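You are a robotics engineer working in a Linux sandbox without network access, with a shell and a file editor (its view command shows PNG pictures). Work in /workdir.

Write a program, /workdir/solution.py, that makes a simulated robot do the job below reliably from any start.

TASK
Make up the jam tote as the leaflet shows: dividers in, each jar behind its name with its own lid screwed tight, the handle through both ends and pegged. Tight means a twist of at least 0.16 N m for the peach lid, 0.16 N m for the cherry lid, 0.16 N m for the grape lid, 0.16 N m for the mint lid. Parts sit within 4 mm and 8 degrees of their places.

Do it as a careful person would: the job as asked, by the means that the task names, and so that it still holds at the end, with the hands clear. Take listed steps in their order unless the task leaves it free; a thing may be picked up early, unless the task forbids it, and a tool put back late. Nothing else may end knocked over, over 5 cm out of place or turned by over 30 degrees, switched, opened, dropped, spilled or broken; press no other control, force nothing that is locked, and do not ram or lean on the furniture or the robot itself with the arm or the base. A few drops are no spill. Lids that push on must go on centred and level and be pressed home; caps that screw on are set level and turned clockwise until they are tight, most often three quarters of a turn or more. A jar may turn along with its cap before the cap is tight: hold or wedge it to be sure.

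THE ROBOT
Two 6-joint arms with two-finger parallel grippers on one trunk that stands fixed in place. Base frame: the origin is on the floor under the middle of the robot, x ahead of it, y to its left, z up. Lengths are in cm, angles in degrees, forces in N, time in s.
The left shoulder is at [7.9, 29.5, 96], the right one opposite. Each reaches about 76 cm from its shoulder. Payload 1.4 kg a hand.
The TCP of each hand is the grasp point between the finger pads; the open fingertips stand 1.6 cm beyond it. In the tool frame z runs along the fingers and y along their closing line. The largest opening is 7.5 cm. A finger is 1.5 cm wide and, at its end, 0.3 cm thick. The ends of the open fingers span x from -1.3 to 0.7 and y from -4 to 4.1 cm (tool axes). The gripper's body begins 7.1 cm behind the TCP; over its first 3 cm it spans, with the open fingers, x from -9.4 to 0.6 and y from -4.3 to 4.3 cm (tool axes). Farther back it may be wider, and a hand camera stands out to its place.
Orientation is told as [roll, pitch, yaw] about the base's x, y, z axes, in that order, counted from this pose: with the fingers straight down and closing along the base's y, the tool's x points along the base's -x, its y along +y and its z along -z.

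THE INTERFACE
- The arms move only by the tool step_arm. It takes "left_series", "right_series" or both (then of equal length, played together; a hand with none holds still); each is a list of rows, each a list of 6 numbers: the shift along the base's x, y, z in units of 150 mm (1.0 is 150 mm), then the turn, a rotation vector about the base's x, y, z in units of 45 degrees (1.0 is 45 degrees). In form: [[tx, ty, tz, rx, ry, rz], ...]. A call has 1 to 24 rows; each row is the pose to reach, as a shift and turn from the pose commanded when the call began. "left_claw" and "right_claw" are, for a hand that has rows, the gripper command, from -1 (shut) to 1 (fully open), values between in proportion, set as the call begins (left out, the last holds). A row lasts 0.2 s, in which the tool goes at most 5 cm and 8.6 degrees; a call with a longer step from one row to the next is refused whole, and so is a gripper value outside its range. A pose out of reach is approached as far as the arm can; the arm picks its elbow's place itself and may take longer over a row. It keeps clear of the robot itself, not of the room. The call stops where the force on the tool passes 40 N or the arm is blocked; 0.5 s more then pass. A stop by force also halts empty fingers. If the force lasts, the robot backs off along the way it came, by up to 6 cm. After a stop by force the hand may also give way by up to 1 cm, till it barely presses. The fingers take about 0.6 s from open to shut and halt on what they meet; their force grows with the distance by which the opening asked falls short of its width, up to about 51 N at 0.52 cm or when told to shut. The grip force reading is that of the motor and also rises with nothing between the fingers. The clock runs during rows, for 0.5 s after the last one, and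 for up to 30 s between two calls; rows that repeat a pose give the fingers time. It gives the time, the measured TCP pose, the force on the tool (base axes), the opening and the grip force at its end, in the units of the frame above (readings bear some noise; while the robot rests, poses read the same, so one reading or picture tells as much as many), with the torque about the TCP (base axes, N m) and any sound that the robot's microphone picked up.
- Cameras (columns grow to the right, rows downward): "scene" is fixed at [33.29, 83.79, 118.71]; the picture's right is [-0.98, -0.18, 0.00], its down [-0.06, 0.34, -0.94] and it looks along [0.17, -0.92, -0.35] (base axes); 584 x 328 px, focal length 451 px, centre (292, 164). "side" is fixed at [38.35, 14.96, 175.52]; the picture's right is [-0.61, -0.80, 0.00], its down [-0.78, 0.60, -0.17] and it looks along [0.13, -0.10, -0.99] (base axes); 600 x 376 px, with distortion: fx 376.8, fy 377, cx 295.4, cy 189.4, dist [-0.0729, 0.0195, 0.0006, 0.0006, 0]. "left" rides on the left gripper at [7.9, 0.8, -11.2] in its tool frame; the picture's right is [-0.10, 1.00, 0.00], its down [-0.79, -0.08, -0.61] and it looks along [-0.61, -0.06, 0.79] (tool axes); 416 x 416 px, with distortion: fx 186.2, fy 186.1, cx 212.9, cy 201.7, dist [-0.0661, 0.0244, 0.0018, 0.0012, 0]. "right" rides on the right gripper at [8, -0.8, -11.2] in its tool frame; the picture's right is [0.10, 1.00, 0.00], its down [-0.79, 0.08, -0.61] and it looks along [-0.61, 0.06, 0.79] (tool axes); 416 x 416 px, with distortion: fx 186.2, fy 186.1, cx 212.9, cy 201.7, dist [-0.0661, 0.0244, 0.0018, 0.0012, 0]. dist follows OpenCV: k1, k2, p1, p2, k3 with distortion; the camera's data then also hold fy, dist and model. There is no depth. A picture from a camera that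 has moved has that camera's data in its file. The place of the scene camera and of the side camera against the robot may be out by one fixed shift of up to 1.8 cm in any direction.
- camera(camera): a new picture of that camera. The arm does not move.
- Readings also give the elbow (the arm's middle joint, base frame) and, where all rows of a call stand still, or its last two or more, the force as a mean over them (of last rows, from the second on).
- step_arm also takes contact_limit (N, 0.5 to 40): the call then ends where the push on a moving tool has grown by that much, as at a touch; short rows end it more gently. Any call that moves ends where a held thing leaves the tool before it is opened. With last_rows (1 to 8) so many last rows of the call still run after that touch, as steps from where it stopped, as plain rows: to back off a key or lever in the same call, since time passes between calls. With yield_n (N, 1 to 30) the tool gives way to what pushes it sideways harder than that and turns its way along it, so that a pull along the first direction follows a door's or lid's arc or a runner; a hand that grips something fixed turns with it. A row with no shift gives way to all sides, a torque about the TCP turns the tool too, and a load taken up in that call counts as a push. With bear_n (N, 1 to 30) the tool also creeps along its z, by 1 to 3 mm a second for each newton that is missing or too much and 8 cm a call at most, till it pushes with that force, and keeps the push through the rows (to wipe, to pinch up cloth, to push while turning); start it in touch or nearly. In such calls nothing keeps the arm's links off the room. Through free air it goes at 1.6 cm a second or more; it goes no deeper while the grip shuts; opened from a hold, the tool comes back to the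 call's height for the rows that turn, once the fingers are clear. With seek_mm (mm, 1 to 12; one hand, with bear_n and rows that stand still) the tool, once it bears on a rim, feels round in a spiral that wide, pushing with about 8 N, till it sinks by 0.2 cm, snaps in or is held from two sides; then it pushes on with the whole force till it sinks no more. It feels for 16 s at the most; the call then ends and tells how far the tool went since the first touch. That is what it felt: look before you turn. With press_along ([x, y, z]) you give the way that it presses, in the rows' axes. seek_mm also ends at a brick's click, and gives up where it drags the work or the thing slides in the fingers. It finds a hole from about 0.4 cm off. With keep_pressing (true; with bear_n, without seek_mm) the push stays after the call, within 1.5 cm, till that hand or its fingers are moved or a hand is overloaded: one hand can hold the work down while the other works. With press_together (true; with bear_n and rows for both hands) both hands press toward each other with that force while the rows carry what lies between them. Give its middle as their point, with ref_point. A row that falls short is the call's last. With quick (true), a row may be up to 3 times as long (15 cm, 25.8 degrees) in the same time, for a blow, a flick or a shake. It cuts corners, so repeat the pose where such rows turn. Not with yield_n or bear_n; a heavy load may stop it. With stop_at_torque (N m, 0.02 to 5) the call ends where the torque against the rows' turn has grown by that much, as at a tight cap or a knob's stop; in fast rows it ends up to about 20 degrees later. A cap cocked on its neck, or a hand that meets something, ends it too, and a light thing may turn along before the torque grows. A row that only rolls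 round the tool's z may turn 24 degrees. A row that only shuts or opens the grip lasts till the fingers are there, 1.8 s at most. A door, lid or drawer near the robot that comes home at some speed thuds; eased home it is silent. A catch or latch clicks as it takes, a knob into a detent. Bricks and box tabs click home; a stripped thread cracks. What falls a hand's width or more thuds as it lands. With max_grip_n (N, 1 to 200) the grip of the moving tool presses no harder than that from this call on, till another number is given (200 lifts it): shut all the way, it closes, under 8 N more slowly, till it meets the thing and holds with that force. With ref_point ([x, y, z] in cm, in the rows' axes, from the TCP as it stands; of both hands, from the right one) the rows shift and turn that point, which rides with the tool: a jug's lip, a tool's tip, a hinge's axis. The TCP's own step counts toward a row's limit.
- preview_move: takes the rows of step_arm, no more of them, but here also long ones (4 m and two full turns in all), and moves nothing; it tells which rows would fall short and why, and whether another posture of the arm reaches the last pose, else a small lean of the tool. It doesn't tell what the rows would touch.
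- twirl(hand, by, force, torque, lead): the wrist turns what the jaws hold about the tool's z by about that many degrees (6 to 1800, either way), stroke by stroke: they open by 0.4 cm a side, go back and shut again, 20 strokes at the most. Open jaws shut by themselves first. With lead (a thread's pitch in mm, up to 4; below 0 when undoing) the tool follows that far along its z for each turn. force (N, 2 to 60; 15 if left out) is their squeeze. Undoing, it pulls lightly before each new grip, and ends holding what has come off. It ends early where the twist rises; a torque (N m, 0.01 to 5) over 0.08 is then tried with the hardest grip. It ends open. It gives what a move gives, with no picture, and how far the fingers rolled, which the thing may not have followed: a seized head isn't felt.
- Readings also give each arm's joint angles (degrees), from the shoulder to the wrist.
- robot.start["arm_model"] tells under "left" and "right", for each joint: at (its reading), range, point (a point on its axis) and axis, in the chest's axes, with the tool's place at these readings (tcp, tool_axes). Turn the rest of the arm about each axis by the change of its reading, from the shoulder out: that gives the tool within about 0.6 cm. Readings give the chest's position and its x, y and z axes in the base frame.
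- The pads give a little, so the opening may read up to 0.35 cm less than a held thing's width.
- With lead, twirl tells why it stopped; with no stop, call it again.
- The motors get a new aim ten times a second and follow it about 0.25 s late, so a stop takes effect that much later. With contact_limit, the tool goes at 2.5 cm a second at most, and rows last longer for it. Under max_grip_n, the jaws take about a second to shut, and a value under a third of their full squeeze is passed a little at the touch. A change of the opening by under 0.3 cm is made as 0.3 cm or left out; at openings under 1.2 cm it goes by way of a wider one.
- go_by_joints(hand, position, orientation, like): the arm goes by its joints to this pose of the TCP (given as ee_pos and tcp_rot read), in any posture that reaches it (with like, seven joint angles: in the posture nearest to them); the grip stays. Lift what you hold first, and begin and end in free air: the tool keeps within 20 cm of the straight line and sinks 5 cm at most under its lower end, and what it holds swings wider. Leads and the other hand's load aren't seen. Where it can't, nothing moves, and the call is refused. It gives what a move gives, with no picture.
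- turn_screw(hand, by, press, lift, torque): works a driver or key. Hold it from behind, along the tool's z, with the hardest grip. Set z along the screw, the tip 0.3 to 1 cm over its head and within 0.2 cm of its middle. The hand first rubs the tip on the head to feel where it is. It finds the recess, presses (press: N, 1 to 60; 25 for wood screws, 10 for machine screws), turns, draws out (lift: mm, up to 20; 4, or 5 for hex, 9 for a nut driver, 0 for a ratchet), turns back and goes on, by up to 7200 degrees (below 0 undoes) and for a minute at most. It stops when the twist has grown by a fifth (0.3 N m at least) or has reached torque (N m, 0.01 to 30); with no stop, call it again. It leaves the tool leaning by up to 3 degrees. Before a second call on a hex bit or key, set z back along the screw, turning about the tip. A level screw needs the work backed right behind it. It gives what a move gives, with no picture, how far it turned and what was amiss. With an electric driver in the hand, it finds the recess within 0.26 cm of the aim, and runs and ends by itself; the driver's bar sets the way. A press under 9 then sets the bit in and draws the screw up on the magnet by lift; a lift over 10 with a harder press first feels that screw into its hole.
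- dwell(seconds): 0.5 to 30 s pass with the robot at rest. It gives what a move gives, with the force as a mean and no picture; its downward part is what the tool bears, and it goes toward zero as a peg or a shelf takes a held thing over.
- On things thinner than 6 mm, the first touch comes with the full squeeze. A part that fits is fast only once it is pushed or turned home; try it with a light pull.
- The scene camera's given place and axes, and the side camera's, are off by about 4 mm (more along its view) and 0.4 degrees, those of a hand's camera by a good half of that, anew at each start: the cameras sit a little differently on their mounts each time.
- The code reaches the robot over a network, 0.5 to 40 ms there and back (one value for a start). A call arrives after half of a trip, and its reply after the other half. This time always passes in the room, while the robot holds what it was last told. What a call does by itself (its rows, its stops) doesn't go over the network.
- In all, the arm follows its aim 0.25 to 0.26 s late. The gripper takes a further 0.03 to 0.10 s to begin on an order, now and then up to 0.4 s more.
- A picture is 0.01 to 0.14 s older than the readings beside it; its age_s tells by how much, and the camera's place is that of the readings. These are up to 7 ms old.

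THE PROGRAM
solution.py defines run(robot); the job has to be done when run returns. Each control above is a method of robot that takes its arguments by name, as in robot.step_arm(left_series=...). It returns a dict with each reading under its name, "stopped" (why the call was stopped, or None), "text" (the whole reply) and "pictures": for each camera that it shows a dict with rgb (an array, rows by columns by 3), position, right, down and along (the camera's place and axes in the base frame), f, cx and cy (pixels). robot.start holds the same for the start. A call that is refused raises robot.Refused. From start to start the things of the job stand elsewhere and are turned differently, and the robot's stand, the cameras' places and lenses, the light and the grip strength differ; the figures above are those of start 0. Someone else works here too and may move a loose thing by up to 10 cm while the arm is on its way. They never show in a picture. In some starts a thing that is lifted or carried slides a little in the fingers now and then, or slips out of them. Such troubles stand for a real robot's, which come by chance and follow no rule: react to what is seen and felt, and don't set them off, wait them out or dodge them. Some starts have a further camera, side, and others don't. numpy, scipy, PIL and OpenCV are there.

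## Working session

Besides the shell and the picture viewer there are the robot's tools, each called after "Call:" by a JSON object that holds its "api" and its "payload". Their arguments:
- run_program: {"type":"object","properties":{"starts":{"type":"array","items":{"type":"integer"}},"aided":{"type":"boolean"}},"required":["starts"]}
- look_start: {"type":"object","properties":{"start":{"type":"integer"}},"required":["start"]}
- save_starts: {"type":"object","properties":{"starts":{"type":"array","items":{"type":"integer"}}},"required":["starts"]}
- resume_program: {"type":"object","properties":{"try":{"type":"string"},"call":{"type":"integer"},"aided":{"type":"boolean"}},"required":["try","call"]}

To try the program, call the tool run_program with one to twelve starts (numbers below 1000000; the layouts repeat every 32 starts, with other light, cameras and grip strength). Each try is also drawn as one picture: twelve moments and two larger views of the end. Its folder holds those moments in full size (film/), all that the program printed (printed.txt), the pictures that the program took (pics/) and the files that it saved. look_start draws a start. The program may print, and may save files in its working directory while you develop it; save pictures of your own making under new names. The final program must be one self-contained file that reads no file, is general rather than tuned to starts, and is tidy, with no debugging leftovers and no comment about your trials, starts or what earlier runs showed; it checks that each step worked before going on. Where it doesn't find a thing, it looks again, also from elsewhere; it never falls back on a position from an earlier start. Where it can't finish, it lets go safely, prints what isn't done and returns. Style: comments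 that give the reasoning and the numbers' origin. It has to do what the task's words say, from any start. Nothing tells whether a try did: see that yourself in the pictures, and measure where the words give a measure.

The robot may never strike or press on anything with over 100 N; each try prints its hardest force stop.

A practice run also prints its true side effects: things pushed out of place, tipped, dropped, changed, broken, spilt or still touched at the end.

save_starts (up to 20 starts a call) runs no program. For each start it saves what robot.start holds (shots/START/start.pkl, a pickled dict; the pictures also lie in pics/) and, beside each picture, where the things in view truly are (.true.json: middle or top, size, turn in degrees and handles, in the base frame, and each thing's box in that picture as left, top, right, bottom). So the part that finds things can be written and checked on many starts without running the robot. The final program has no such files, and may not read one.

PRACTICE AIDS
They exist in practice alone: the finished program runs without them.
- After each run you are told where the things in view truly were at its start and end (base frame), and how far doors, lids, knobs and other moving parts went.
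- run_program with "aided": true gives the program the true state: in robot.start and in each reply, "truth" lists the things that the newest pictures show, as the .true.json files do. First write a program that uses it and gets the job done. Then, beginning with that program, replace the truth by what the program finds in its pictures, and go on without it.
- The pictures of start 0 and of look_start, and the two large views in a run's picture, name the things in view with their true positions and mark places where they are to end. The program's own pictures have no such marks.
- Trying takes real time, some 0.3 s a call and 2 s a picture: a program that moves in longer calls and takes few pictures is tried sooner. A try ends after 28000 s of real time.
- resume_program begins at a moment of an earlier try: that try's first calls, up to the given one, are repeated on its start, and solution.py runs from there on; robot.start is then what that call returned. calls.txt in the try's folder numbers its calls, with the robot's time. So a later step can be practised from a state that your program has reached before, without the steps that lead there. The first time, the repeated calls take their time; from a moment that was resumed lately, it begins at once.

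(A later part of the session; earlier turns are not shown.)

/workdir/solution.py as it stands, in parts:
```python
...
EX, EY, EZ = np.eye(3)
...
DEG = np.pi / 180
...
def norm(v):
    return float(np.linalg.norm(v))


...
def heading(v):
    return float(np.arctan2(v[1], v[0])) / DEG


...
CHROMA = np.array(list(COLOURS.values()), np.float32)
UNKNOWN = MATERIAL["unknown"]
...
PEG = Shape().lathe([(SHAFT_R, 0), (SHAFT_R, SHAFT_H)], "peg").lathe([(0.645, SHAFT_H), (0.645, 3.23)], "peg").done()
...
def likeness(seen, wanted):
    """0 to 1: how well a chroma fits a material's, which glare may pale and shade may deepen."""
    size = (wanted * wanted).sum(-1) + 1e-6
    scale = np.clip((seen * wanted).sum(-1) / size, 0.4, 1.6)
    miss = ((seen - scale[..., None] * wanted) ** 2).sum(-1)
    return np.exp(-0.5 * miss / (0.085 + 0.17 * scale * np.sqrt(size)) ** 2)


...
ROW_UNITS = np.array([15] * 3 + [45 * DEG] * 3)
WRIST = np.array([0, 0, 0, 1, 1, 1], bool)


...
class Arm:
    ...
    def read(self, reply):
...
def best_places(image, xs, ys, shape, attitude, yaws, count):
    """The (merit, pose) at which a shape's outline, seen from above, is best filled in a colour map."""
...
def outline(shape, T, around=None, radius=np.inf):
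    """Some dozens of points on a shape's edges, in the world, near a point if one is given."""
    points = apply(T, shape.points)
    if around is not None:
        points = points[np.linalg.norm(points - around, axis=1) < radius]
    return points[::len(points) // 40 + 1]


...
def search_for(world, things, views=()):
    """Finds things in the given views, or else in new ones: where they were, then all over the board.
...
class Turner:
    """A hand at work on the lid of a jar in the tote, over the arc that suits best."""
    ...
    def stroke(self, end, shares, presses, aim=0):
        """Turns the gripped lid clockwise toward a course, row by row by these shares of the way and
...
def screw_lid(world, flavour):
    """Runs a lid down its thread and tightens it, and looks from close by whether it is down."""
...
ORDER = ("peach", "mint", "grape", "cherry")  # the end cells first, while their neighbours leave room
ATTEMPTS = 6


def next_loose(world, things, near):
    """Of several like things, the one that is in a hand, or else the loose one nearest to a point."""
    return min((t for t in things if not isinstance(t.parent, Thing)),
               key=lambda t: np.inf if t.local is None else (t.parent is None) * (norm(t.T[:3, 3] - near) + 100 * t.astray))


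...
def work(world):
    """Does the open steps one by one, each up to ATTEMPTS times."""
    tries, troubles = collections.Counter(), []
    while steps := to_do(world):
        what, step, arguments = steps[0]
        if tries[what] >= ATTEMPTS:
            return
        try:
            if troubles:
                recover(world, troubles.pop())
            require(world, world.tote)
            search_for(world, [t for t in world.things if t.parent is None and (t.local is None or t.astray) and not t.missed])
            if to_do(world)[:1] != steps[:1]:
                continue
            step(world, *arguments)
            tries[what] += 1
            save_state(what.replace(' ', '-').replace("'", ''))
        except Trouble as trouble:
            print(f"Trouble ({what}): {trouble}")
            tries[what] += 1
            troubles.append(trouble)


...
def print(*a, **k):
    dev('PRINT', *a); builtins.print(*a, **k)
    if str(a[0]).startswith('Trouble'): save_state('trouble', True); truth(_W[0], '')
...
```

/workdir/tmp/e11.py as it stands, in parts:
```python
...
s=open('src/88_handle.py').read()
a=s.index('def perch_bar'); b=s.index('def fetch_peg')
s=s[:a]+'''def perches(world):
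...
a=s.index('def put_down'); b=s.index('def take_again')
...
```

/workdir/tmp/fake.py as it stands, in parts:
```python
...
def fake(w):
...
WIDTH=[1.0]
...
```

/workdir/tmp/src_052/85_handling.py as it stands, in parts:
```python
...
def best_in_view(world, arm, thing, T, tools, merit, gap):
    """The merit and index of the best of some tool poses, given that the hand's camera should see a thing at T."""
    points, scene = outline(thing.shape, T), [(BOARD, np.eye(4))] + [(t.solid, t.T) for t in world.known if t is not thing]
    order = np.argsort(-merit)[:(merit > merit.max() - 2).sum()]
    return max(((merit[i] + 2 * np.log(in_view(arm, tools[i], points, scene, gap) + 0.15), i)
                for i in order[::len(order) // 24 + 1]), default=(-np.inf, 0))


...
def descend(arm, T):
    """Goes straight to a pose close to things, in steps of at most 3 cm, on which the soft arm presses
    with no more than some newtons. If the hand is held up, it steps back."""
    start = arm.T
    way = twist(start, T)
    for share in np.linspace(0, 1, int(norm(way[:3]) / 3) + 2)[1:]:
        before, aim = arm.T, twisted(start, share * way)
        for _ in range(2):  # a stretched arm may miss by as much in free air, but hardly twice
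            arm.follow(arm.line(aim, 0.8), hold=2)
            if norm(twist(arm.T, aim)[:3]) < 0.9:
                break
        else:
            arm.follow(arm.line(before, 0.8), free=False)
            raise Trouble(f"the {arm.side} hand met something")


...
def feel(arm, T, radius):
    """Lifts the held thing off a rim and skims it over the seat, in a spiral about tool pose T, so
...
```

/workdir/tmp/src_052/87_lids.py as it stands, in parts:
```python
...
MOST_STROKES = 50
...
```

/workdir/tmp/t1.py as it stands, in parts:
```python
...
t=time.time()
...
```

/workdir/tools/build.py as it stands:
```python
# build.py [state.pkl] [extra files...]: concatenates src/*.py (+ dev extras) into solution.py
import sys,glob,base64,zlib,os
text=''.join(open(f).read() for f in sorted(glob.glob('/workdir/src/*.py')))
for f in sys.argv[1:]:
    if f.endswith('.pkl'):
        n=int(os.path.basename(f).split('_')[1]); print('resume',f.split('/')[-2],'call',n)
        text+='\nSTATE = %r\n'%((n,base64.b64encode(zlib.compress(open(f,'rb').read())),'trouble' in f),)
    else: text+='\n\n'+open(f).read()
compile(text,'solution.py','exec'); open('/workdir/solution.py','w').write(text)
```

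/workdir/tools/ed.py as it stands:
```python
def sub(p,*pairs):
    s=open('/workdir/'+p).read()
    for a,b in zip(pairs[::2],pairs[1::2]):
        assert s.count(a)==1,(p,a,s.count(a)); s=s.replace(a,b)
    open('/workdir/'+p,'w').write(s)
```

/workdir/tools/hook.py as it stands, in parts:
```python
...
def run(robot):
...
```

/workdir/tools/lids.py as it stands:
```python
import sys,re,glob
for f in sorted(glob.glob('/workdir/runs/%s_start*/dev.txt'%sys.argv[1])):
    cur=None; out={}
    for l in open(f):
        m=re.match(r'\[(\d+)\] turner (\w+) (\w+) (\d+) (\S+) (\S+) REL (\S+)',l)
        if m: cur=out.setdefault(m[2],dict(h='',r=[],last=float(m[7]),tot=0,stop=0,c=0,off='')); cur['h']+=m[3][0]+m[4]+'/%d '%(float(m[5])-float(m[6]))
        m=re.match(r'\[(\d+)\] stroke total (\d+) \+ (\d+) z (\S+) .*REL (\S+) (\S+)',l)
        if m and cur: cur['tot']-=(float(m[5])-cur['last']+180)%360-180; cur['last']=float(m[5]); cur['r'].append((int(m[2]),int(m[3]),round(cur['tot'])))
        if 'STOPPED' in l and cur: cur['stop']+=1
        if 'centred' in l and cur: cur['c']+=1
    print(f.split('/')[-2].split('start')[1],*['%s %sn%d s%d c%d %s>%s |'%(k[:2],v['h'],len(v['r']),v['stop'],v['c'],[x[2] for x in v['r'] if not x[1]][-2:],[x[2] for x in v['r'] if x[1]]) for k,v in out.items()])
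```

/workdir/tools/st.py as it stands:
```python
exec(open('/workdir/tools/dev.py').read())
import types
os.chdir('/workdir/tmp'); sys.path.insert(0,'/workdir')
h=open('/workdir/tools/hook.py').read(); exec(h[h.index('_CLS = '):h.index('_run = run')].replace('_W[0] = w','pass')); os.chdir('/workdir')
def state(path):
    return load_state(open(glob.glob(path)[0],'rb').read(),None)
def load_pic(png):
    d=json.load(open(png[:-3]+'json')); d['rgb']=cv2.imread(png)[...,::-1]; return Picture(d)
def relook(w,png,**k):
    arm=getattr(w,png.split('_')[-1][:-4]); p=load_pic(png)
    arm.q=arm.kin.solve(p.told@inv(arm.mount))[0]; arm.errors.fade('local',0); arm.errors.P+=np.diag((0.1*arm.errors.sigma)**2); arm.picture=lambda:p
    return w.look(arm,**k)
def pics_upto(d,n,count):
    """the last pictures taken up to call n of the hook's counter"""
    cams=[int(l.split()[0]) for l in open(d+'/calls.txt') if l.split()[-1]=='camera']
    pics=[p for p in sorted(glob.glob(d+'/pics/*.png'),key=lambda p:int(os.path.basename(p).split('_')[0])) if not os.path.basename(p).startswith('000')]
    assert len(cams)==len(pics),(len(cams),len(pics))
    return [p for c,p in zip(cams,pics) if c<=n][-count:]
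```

```bash
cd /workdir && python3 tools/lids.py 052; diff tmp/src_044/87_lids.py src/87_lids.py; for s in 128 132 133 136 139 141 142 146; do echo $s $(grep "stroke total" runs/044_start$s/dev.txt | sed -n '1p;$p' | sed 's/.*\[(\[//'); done
```

```text
200 mi l55/20 r60/7 n28 s0 c0 [250, 256]>[257, 256, 256, 256, 257, 258, 258, 258, 258, 257, 258, 260, 260] |
13,14c13,14
< TIGHT_STROKES, TIGHT_PRESS = 5, 26  # each makes 5 to 20 degrees under the full press
< MOST_STROKES = 45
---
> TIGHT_TURN, TIGHT_PRESS = 65, 26  # 30 from home to the thread's end, and as much for the play of the strokes
> MOST_STROKES = 50
70c70
<     lid.turned = lid.tightened = 0
---
>     lid.turned, lid.tight = 0, False
78c78
<     def __init__(self, world, flavour):
---
>     def __init__(self, world, flavour, hard):
81a82,83
>         # Turning clockwise, the left arm's friction adds to the press, and it is soon stopped as blocked.
>         options[0, :, 0] -= 9 if hard else 0.2
93,95c95,97
<     def tool(self, course, follow=1):
<         """The tool's pose on a course. Across the fingers it aims at the middle of the cell, so that
<         shutting centres the jar; along them it follows the lid, or else aims at the middle too."""
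---
>     def tool(self, course, aim=None):
>         """The tool's pose on a course, for a lid at `aim` from the middle of the cell. Left out, it
>         follows the lid along the fingers only, so that shutting centres the jar across them."""
97c99,100
<         return pose(self.lid.T[:3, 3] - offset + follow * ahead * (ahead @ offset)) @ lid_grips([course], [self.tilt])[0, 0]
---
>         aim = ahead * (ahead @ offset) if aim is None else aim
>         return pose(self.lid.T[:3, 3] - offset + aim) @ lid_grips([course], [self.tilt])[0, 0]
101a105
>         withdraw(world, arm.other)
107a112,113
>         check_lid(world, self.flavour)
>         dev('turner', self.flavour, arm.side, self.tilt, self.start, self.end, rel(world, self.flavour))
109,115c115,116
<     def swing(self, course):
<         """Takes the open fingers round the lid to a course, and looks. Gives the lid's height."""
<         self.arm.follow(self.arm.line(self.tool(course), 1.3, self.centre), hold=2)
<         return check_lid(self.world, self.flavour)
< 
<     def pinch(self, course):
<         if not settle(self.world, self.arm, self.tool(course), GRIP_POINT, (0.25, 0.25, 0.2), (3, 3, 5), 5, [self.jar]):
---
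>     def pinch(self):
>         if not settle(self.world, self.arm, self.tool(self.start), GRIP_POINT, (0.25, 0.25, 0.2), (3, 3, 5), 5, [self.jar]):
117c118
<         self.arm.grip(0)
---
>         self.arm.grasp()
123,125c124,127
<     def release(self):
<         tote = self.world.tote
<         self.arm.grip(LID_OPENING)
---
>     def go_back(self):
>         """Lets go, takes the open fingers back round the lid, and looks."""
>         arm, tote, height = self.arm, self.world.tote, np.interp(self.lid.turned, (0, RUN_TURN), (LID_REST, LID_SEAT))
>         arm.grip(LID_OPENING)
126a129
>         self.lid.put(self.jar.T @ pose(height * EZ), self.jar, (0.02, 0.02, 0.05), [0.3] * 3)
127a131,132
>         arm.follow(arm.line(self.tool(self.start), 1.3, self.centre), hold=2)
>         check_lid(self.world, self.flavour)
129c134
<     def stroke(self, end, shares, presses):
---
>     def stroke(self, end, shares, presses, aim=0):
133c138
<         way = twist(before, self.tool(end, 0) @ pose(self.centre))
---
>         way = twist(before, self.tool(end, aim) @ pose(self.centre))
142c147
<     def run_down(self, press):
---
>     def run_down(self, press, aim=0):
145c150
<         return self.stroke(self.end, np.r_[np.arange(1, n + 1) / n, 1, 1], press * np.r_[0.4, 0.8, np.ones(n - 2), 0.5, 0])
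---
>         return self.stroke(self.end, np.r_[np.arange(1, n + 1) / n, 1, 1], press * np.r_[0.4, 0.8, np.ones(n - 2), 0.5, 0], aim)
151a157,168
>     def centre_jar(self):
>         """The strokes shove a jar into a corner of its cell. Turned with no press, it ends where the hand does."""
>         aim = np.zeros(3)
>         for _ in range(3):
>             self.pinch()
>             self.run_down(0, aim)
>             self.go_back()
>             dev('centred', aim[:2], self.offset()[:2], self.lid.support, rel(self.world, self.flavour))
>             if norm(self.offset()) < 0.18:
>                 break
>             aim -= 0.7 * self.offset()
> 
154,178c171,190
<     """Runs a lid down its thread and tightens it, then shoves the jar to the middle of its cell."""
<     turner = Turner(world, flavour)
<     turner.straddle()
<     lid, height = turner.lid, check_lid(world, flavour)
<     dev('turner', flavour, turner.arm.side, turner.tilt, turner.start, turner.end, rel(world, flavour))
<     while lid.tightened < TIGHT_STROKES:
<         if lid.turned > 2 * RUN_TURN:
<             raise Trouble(f"the {lid.name} does not go down its thread")
<         turner.pinch(turner.start)
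<         if lid.turned < RUN_TURN or height > LID_SEAT + 0.13:
<             lid.turned += turner.run_down(CATCH_PRESS if lid.turned < CATCH_TURN else RUN_PRESS)
<         else:
<             lid.tightened += turner.tighten() > 5
<         turner.release()
<         height = turner.swing(turner.start)
<         dev('stroke total %.0f + %.0f z %.2f' % (lid.turned, lid.tightened, height), turner.offset()[:2], lid.support, rel(world, flavour))
<     for course in (turner.start, turner.end) * 2:
<         if norm(turner.offset()) < 0.25:
<             break
<         turner.swing(course)
<         turner.pinch(course)
<         turner.release()
<         check_lid(world, flavour)
<         dev('centred', turner.offset()[:2], rel(world, flavour))
<     lid.tight = True
---
>     """Runs a lid down its thread and tightens it, and looks from close by whether it is down."""
>     lid, turner = world.lids[flavour], None
>     if lid.turned < RUN_TURN:
>         turner = Turner(world, flavour, hard=False)
>         turner.straddle()
>     while lid.turned < RUN_TURN:
>         turner.pinch()
>         lid.turned = min(lid.turned + turner.run_down(CATCH_PRESS if lid.turned < CATCH_TURN else RUN_PRESS), RUN_TURN)
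>         turner.go_back()
>         dev('stroke total %.0f + 0 z %.2f' % (lid.turned, lid.local[2, 3]), turner.offset()[:2], lid.support, rel(world, flavour))
>     stronger = Turner(world, flavour, hard=True)
>     if turner is None or turner.arm is not stronger.arm:
>         turner = stronger
>         turner.straddle()
>     while lid.turned < RUN_TURN + TIGHT_TURN:
>         turner.pinch()
>         lid.turned += turner.tighten()
>         turner.go_back()
>         dev('stroke total 300 + %.0f z %.2f' % (lid.turned - RUN_TURN, lid.local[2, 3]), turner.offset()[:2], lid.support, rel(world, flavour))
>     turner.centre_jar()
179a192,198
>     lid.disturb(4)
>     inspect(world, turner.arm, outline(lid.shape, lid.T), [world.tote, turner.jar, lid])
>     dev('down', lid.local[2, 3], turner.offset()[:2], lid.support, rel(world, flavour))
>     lid.tight = lid.local[2, 3] < (LID_REST + LID_SEAT) / 2
>     if not lid.tight:
>         lid.turned = RUN_TURN / 2
>         raise Trouble(f"the {lid.name} is not down its thread")
128 55.9, 6.0, 81.1], -90.0)] 55.9, 5.9, 81.1], -90.0)]
132 55.9, -4.0, 81.1], -90.0)] 55.9, -4.1, 81.1], -90.0)]
133 55.8, -3.9, 81.1], -90.0)] 54.8, -3.7, 81.1], -94.0)]
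136 56.0, -4.0, 81.1], -90.0)] 55.9, -4.0, 81.1], -90.0)]
139 55.8, -3.3, 81.1], -90.0)] 55.7, -3.4, 81.1], -90.0)]
141 55.8, 6.0, 81.1], -90.0)] 55.8, 6.0, 81.1], -90.0)]
142 55.9, 1.4, 81.1], -90.0)] 55.9, 1.3, 81.1], -90.0)]
146 55.8, 1.0, 81.1], -90.0)] 55.8, 0.9, 81.1], -90.0)]
```

```bash
cd /workdir && python3 - <<'EOF'
import sys; sys.path.insert(0,'tools')
from ed import sub
sub('src/87_lids.py', '''        # Turning clockwise, the left arm's friction adds to the press, and it is soon stopped as blocked.
        options[0, :, 0] -= 9 if hard else 0.2
''', '''        # Turning clockwise, the left arm's friction adds to the press, and it is soon stopped as blocked.
        # That is still better than a very short stroke, in which the jar only turns along.
        options[0, :, 0] -= 9 if hard else 0.2
        options[options[..., 1] - options[..., 2] < SHORTEST_ARC, 0] -= 20
''')
sub('src/87_lids.py', 'MOST_STROKES = 50\n', 'SHORTEST_ARC, MOST_STROKES = 12, 50\n')
EOF
cat > tools/final.py <<'EOF'
# final.py: src/*.py without the dev lines -> solution.py
import glob,re
text=''.join(open(f).read() for f in sorted(glob.glob('/workdir/src/*.py')))
text=''.join(l for l in text.splitlines(True) if not re.match(r'\s*(dev|save_state)\(',l))
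compile(text,'solution.py','exec'); open('/workdir/solution.py','w').write(text)
EOF
python3 tools/final.py
grep -nE "dev\(|\brel\(|_TW|save_state|truth|open\(|imwrite" solution.py; echo ---long; awk 'length>125{print FILENAME":"FNR": "length}' solution.py | tr '\n' ' '; echo; echo ---; grep -nEi "#.*(trial|\brun [0-9]|start [0-9]|earlier|test|todo|was seen|showed)" solution.py; grep -n "print(" solution.py; head -32 solution.py; python3 - <<'EOF'
import ast,builtins,re
src=open('/workdir/solution.py').read(); t=ast.parse(src)
top=set()
for n in t.body:
    if isinstance(n,(ast.FunctionDef,ast.ClassDef)): top.add(n.name)
    elif isinstance(n,ast.Assign): top|={x.id for g in n.targets for x in ast.walk(g) if isinstance(x,ast.Name)}
    elif isinstance(n,(ast.Import,ast.ImportFrom)): top|={(a.asname or a.name).split('.')[0] for a in n.names}
loads={x.id for x in ast.walk(t) if isinstance(x,ast.Name) and isinstance(x.ctx,ast.Load)}
print('unused top',top-loads)
def check(f):
    st={x.id for x in ast.walk(f) if isinstance(x,ast.Name) and isinstance(x.ctx,ast.Store)}; ar={a.arg for x in ast.walk(f) if isinstance(x,ast.arguments) for a in x.args+x.kwonlyargs+[y for y in (x.vararg,x.kwarg) if y]}
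    ld={x.id for x in ast.walk(f) if isinstance(x,ast.Name) and isinstance(x.ctx,ast.Load)}
    inner={x.name for x in ast.walk(f) if isinstance(x,(ast.FunctionDef,ast.ExceptHandler))}
    u=(st|ar)-ld-{'_','self'}; m=ld-st-ar-top-inner-set(dir(builtins))
    if u or m: print(f.name,'unused',u,'undefined',m)
for n in t.body:
    for f in ([n] if isinstance(n,ast.FunctionDef) else [m for m in n.body if isinstance(m,ast.FunctionDef)] if isinstance(n,ast.ClassDef) else []):
        check(f)
        if len(re.findall(r'\b'+f.name+r'\b',src))<2: print('never used',f.name)
EOF
```

```text
228:        """How far points lie outside the shape, a little short of the truth off its corners.
---long
solution.py:828: 133 solution.py:1129: 138 solution.py:1324: 134 solution.py:1328: 134 solution.py:1916: 127 solution.py:2050: 127 solution.py:2190: 126 solution.py:2230: 128 solution.py:2372: 128 solution.py:2643: 127 
---
2649:            print(f"Trouble ({what}): {trouble}")
2666:            print(f"Trouble (clearing the {arm.side} hand): {trouble}")
2674:        print(f"Trouble (looking round): {trouble}")
2679:    print("Not done: " + "; ".join(left) if left else "The tote is made up.")
import collections
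import contextlib
import itertools

import cv2
import numpy as np
from scipy.spatial.distance import cdist
from scipy.spatial.transform import Rotation

# ---------------------------------------------------------------- poses
# Lengths are in cm. A pose is a 4 x 4 matrix; a twist is (shift, rotation vector in radians).

EX, EY, EZ = np.eye(3)
FINGERS_DOWN = np.diag([-1.0, 1.0, -1.0])  # the tool's axes at roll = pitch = yaw = 0
DEG = np.pi / 180


def unit(v):
    v = np.asarray(v, float)
    return v / (np.linalg.norm(v, axis=-1, keepdims=True) + 1e-12)


def norm(v):
    return float(np.linalg.norm(v))


def turn(axis, degrees):
    """Rotation matrix about a unit axis."""
    x, y, z = axis
    c, s = np.cos(degrees * DEG), np.sin(degrees * DEG)
    k = 1 - c
    return np.array([[c + x * x * k, x * y * k - z * s, x * z * k + y * s],
unused top {'wrap', 'run', 'WRIST', 'heading'}
never used heading
never used wrap
never used __getitem__
put_down unused {'T'} undefined set()
place unused {'attempt'} undefined set()
next_loose unused {'world'} undefined set()
never used run
```

```bash
cd /workdir && for n in 828 1129 1324 1328 1916 2050 2190 2230 2372 2643; do sed -n "${n}p" solution.py; done; grep -n -A3 "^def wrap\|^def heading" src/10_math.py; grep -n -A22 "^def put_down" src/85_handling.py; grep -n "attempt" src/85_handling.py; grep -n "next_loose" src/*.py; grep -n "heading\|wrap(" tools/hook.py | cut -c1-60 | head -3; grep -n "^# -----" solution.py
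```

```text
                           ("rising", 0, (0.08, 0.15, 0.18, 0.18, 0.14, 0.14)), ("falling", 0, (0.08, 0.15, 0.18, 0.18, 0.14, 0.14)))
        counts = (far > np.linalg.norm(local[seen], axis=1) - 0.2) * (1 - like * (material != UNKNOWN) * likeness(tint, CHROMA[material]))
                places = [T for merit, T in best_places(image, xs, ys, thing.shape, attitude, yaws, 2 if rise else 4) if merit > 0.12]
                    (None, shifted(T, (rise + (0 if on_board(T) else BOARD.low[0, 2])) * EZ), 0.6, np.ptp(yaws) / len(yaws), rise > 0)
    points = (points @ spots[:, :3, :3].transpose(0, 2, 1) + spots[:, None, :3, 3]).reshape(-1, 3) * (1, 1, 0) + (z + 0.7) * EZ
    return options[best_in_view(world, arm, arm.held, goal, tools, merit, gap)[1] if arm.held.shape is PEG else merit.argmax()]
        watch(world, arm, [*map(self.tool, np.linspace(self.start, self.end, 4)), arm.T], outline(self.lid.shape, self.lid.T))
        return self.stroke(self.end, np.r_[np.arange(1, n + 1) / n, 1, 1], press * np.r_[0.4, 0.8, np.ones(n - 2), 0.5, 0], aim)
            watch(self.world, self.arm, [*map(self.tool, ways), self.arm.T], np.vstack([outline(*p, hole, 2.7) for p in parts]))
            search_for(world, [t for t in world.things if t.parent is None and (t.local is None or t.astray) and not t.missed])
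93:def heading(v):
94-    return float(np.arctan2(v[1], v[0])) / DEG
95-
96-
97:def wrap(degrees, period=360):
98-    return (degrees + period / 2) % period - period / 2
99-
100-
259:def put_down(world, arm, spots=None, wish=lambda T: 0):
260-    """Sets the held thing on the best of some spots, which wish(T) helps to rate. Without spots it goes
261-    on the board the way up it was; the handle, by choice, on a perch."""
262-    thing, R = arm.held, arm.held.rest[:3, :3]
263-    gap = min(arm.gap + (2.4 if thing.shape is BAR else 1.2), WIDEST)
264-    rated = lambda: rate(world, arm, pose(0.2 * EZ) @ spots @ inv(thing.local), gap, [], strict=False)
265-    if thing.shape is BAR:
266-        spots = perches(world)
267-    if spots is None or thing.shape is BAR and not np.isfinite(rated()).any():
268-        spots = free_spots(world, thing, align(R[:, 2], EZ) @ R if R[2, 2] > 0.7 else R)
269-    merit = rated()
270-    order = np.argsort(-merit)[:(merit > merit.max(initial=-np.inf) - 2.5).sum()]
271-    if not len(order):
272-        raise Trouble(f"no free spot for the {thing.name}")
273-    spot = spots[max(order[::len(order) // 40 + 1], key=lambda i: merit[i] + max(wish(spots[i]), -50))]
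274-    approach(world, arm, spot @ inv(thing.local))
275-    thing.disturb()
276-    world.look(arm, focus=[thing])
277-    descend(arm, shifted(spot, 0.4 * EZ) @ inv(thing.local))
278-    world.look(arm, focus=[thing])
279-    press_home(arm, spot)
280-    let_go(arm, gap, None)
281-    thing.put(thing.T, None, [0.3] * 3, [3] * 3)
84:    for attempt in range(tries + 1):
87:        if norm(miss) < 1 + 0.15 * attempt or attempt == tries:
341:    for attempt in range(4):
347:            settle(world, arm, aim, point, cm, degrees, 3 + attempt)
353:        for radius in (0.3, 0.5) if attempt else (0.2, 0.3):
406:    for attempt in range(2):
src/88_handle.py:215:    peg = next_loose(world, world.pegs, apply(bar.T, home[:3, 3]))
src/90_job.py:9:def next_loose(world, things, near):
src/90_job.py:37:    divider = next_loose(world, world.dividers, apply(tote.T, goal[:3, 3]))
38:def _wrap(name, after=None):
47:def _ct(T): return 'at %s course %.0f tilt %.0f' % (T[:3,
48:_wrap('settle', lambda r, w, arm, goal, point, *a, **k: (
10:# ---------------------------------------------------------------- poses
110:# ---------------------------------------------------------------- shapes
250:# ---------------------------------------------------------------- the kit
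327:# ---------------------------------------------------------------- the gripper
372:# ---------------------------------------------------------------- seeing
656:# ---------------------------------------------------------------- kinematics
761:# ---------------------------------------------------------------- the arms
1046:# ---------------------------------------------------------------- what lies where
1355:# ---------------------------------------------------------------- keeping clear
1522:# ---------------------------------------------------------------- where to look from
1667:# ---------------------------------------------------------------- gripping and setting in
2082:# ---------------------------------------------------------------- lids
2277:# ---------------------------------------------------------------- the handle and its pegs
2508:# ---------------------------------------------------------------- the job
```

```bash
cd /workdir && python3 - <<'EOF'
import sys,glob,re; sys.path.insert(0,'tools')
from ed import sub
def anyf(old,new):
    fs=[f for f in sorted(glob.glob('src/*.py')) if old in open(f).read()]
    assert len(fs)==1,(old,fs); s=open(fs[0]).read(); assert s.count(old)==1,old; open(fs[0],'w').write(s.replace(old,new))
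gone='''def heading(v):
    return float(np.arctan2(v[1], v[0])) / DEG


def wrap(degrees, period=360):
    return (degrees + period / 2) % period - period / 2


'''
anyf(gone,''); open('tools/hook.py','a').write('\n'+gone)
anyf('WRIST = np.array([0, 0, 0, 1, 1, 1], bool)\n','')
anyf('def next_loose(world, things, near)','def next_loose(things, near)')
anyf('next_loose(world, world.pegs','next_loose(world.pegs'); anyf('next_loose(world, world.dividers','next_loose(world.dividers')
anyf('    for attempt in range(2):\n','    for _ in range(2):\n')
anyf('0.14, 0.14)), ("falling"','0.14, 0.14)),\n                           ("falling"')
anyf('''        counts = (far > np.linalg.norm(local[seen], axis=1) - 0.2) * (1 - like * (material != UNKNOWN) * likeness(tint, CHROMA[material]))
''','''        explained = like * (material != UNKNOWN) * likeness(tint, CHROMA[material])
        counts = (far > np.linalg.norm(local[seen], axis=1) - 0.2) * (1 - explained)
''')
anyf('''places = [T for merit, T in best_places(image, xs, ys, thing.shape, attitude, yaws, 2 if rise else 4) if merit > 0.12]''',
'''places = [T for merit, T in best_places(image, xs, ys, thing.shape, attitude, yaws, 2 if rise else 4)
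                          if merit > 0.12]''')
anyf('''* EZ), 0.6, np.ptp(yaws) / len(yaws), rise > 0)''','''* EZ),
                     0.6, np.ptp(yaws) / len(yaws), rise > 0)''')
anyf('''    return options[best_in_view(world, arm, arm.held, goal, tools, merit, gap)[1] if arm.held.shape is PEG else merit.argmax()]
''','''    if arm.held.shape is PEG:
        return options[best_in_view(world, arm, arm.held, goal, tools, merit, gap)[1]]
    return options[merit.argmax()]
''')
anyf('''4)), arm.T], outline(self.lid.shape, self.lid.T))''','''4)), arm.T],
              outline(self.lid.shape, self.lid.T))''')
anyf('''        return self.stroke(self.end, np.r_[np.arange(1, n + 1) / n, 1, 1], press * np.r_[0.4, 0.8, np.ones(n - 2), 0.5, 0], aim)
''','''        presses = press * np.r_[0.4, 0.8, np.ones(n - 2), 0.5, 0]
        return self.stroke(self.end, np.r_[np.arange(1, n + 1) / n, 1, 1], presses, aim)
''')
anyf('''self.arm.T], np.vstack([outline(*p, hole, 2.7) for p in parts]))''','''self.arm.T],
                  np.vstack([outline(*p, hole, 2.7) for p in parts]))''')
anyf('''            search_for(world, [t for t in world.things if t.parent is None and (t.local is None or t.astray) and not t.missed])
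''','''            loose = [t for t in world.things if t.parent is None and not t.missed]
            search_for(world, [t for t in loose if t.local is None or t.astray])
''')
anyf('''    points = (points @ spots[:, :3, :3].transpose(0, 2, 1) + spots[:, None, :3, 3]).reshape(-1, 3) * (1, 1, 0) + (z + 0.7) * EZ
''','''    points = (points @ spots[:, :3, :3].transpose(0, 2, 1) + spots[:, None, :3, 3]).reshape(-1, 3)
    points = points * (1, 1, 0) + (z + 0.7) * EZ
''')
anyf('ATTEMPTS = 6\n','ATTEMPTS = 6\nMISHAPS = (Trouble, ValueError, IndexError)  # the last two come of a fit or a search with nothing to go on\n')
anyf('''        except Trouble as trouble:
            print(f"Trouble ({what})''','''        except MISHAPS as trouble:
            print(f"Trouble ({what})''')
anyf('''        except Trouble as trouble:
            print(f"Trouble (clearing''','''        except MISHAPS as trouble:
            print(f"Trouble (clearing''')
anyf('''    except Trouble as trouble:
        print(f"Trouble (looking round)''','''    except MISHAPS as trouble:
        print(f"Trouble (looking round)''')
anyf('import collections\nimport contextlib\n','''"""Makes up the jam tote in the leaflet's order: dividers, jars, lids, handle, pegs.

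The readings put a hand several degrees and millimetres from where it is, more than any fit in the
tote allows. So the program keeps a model of the kit, whose sizes and colours were measured in
pictures of it, and matches the model's edges to the pictures of the hand cameras. Each match corrects
the places of the things and of the hands together; one hand's camera watches while the other sets a
part in. Every step is checked by sight or feel. One that fails raises Trouble, upon which the hands
are freed, what is missing is searched for, and the open steps are taken up again.
"""
import collections
import contextlib
''')
EOF
grep -n "explained" src/*.py; grep -n -B3 -A3 "if arm.held.shape is PEG:" src/85_handling.py | head -20; python3 tools/final.py && OMP_NUM_THREADS=1 python3 -c "import solution; print('ok')"; awk 'length>125' solution.py | wc -l; cat tmp/t1.py | head -30
```

```text
src/70_world.py:86:        explained = like * (material != UNKNOWN) * likeness(tint, CHROMA[material])
src/70_world.py:87:        counts = (far > np.linalg.norm(local[seen], axis=1) - 0.2) * (1 - explained)
387-    merit = rate(world, arm, tools, gap, [], rise, False)
388-    if merit.max() == -np.inf:
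389-        take_again(world, arm)
390:    if arm.held.shape is PEG:
391-        return options[best_in_view(world, arm, arm.held, goal, tools, merit, gap)[1]]
392-    return options[merit.argmax()]
393-
ok
0
exec(open('/workdir/tmp/fake.py').read())
import time
w=state('runs/044_start139/state_0960*'); fake(w)
t=time.time()
p=[p for p in w.pegs if p.parent is None][0]; print(p.T.round(2), w.tote.T[:3,3])
try:
    insert_peg(w,-1); print(p.T.round(2)); insert_peg(w,-1); print(p.parent)
except Trouble as e: print('TR',e)
print(time.time()-t)
w=state('runs/044_start133/state_0886*'); fake(w)
p=[p for p in w.pegs if p.handled][0]; p.put(p.T,w.bar); home=pose((0,PEG_Y,PEG_Z)); print(twist(home,p.local))
tap(w,p,home); print([a.T[:3,3] for a in w.arms])
w=state('runs/044_start138/state_*set-the-grape*'); fake(w); WIDTH[0]=4.45
screw_lid(w,'grape')
```

```bash
cd /workdir && cat tmp/fake.py | head -30; cat > tmp/t9.py <<'EOF'
exec(open('/workdir/tmp/fake.py').read())
import time; t=time.time()
w=state('runs/052_start200/state_0528*'); fake(w); WIDTH[0]=4.45
T=Turner(w,'mint',True); print(T.arm.side,T.tilt,T.start,T.end)
screw_lid(w,'mint'); print(w.lids['mint'].tight, time.time()-t)
EOF
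python3 tools/build.py tools/hook.py; cd tmp && OMP_NUM_THREADS=1 timeout 100 bash -c 'cd /workdir && python3 tmp/t9.py' 2>&1 | tail -8; cd /workdir; python3 tools/final.py; OMP_NUM_THREADS=1 timeout 100 python3 - <<'EOF'
import pickle,solution as s,traceback
class R:
    start=pickle.load(open('shots/0/start.pkl','rb'))
    class Refused(Exception): pass
    def __getattr__(self,n):
        def f(**k): raise KeyboardInterrupt(n)
        return f
try: s.run(R())
except KeyboardInterrupt as e: print('reached first call',e)
EOF
tail -3 solution.py
```

```text
# Offline dry run: an ideal robot (goes where told, pictures always fit) to catch coding errors.
exec(open('/workdir/tools/st.py').read())
def dev(*a): print(*a)
def rel(*a): return ''
def save_state(*a): pass
_TW = np.array([1, 1, 1, 57.3, 57.3, 57.3])
CALLS=[0]
def fake(w):
    def send(self, commands, **o):
        CALLS[0]+=1; c=np.array(commands[-1]); self.command=self.kin.pose(c); self.reply={'stopped':None,'text':''}
        if self.side+'_claw' in o:
            g=(o[self.side+'_claw']+1)*WIDEST/2; self.gap=g if g>0 else GAP(self)
        elif getattr(self,'aim',None) is not None: self.q=self.aim
        else: self.q=self.q+c-self.lastc
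        self.aim=None; self.lastc=c
        return True
    f0=Arm.follow
    def follow(self,path,*a,**k): self.aim=np.array(path)[-1]; self.adrift=False; return f0(self,path,*a,**k)
    Arm.send=send; Arm.follow=follow
    def look(self,*arms,focus=()):
        CALLS[0]+=len(arms)
        for t in self.known: t.support=(0.7,100); t.astray=False
        return True
    World.look=look
    w.robot=types.SimpleNamespace(Refused=KeyError)
    for a in w.arms: a.aim=None; a.lastc=a.q
WIDTH=[1.0]
def GAP(arm): return WIDTH[0]
_pick=pick
def pick(world,arm,thing,grip,opening,width): WIDTH[0]=width-0.08; return _pick(world,arm,thing,grip,opening,width)
turner mint left 55 -50.0 -70.0 
stroke total 300 + 20 z 4.30 [ 0.01 -0.  ] (0.7, 100) 
stroke total 300 + 40 z 4.30 [ 0.01 -0.  ] (0.7, 100) 
stroke total 300 + 60 z 4.30 [ 0.01 -0.  ] (0.7, 100) 
stroke total 300 + 80 z 4.30 [ 0.01 -0.  ] (0.7, 100) 
centred [0. 0.] [ 0.01 -0.  ] (0.7, 100) 
down 4.299999999996774 [ 0.01 -0.  ] (0.7, 100) 
True 3.8115973472595215
reached first call go_by_joints
        finish(world)
    left = [what for what, _, _ in to_do(world)]
    print("Not done: " + "; ".join(left) if left else "The tote is made up.")
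```

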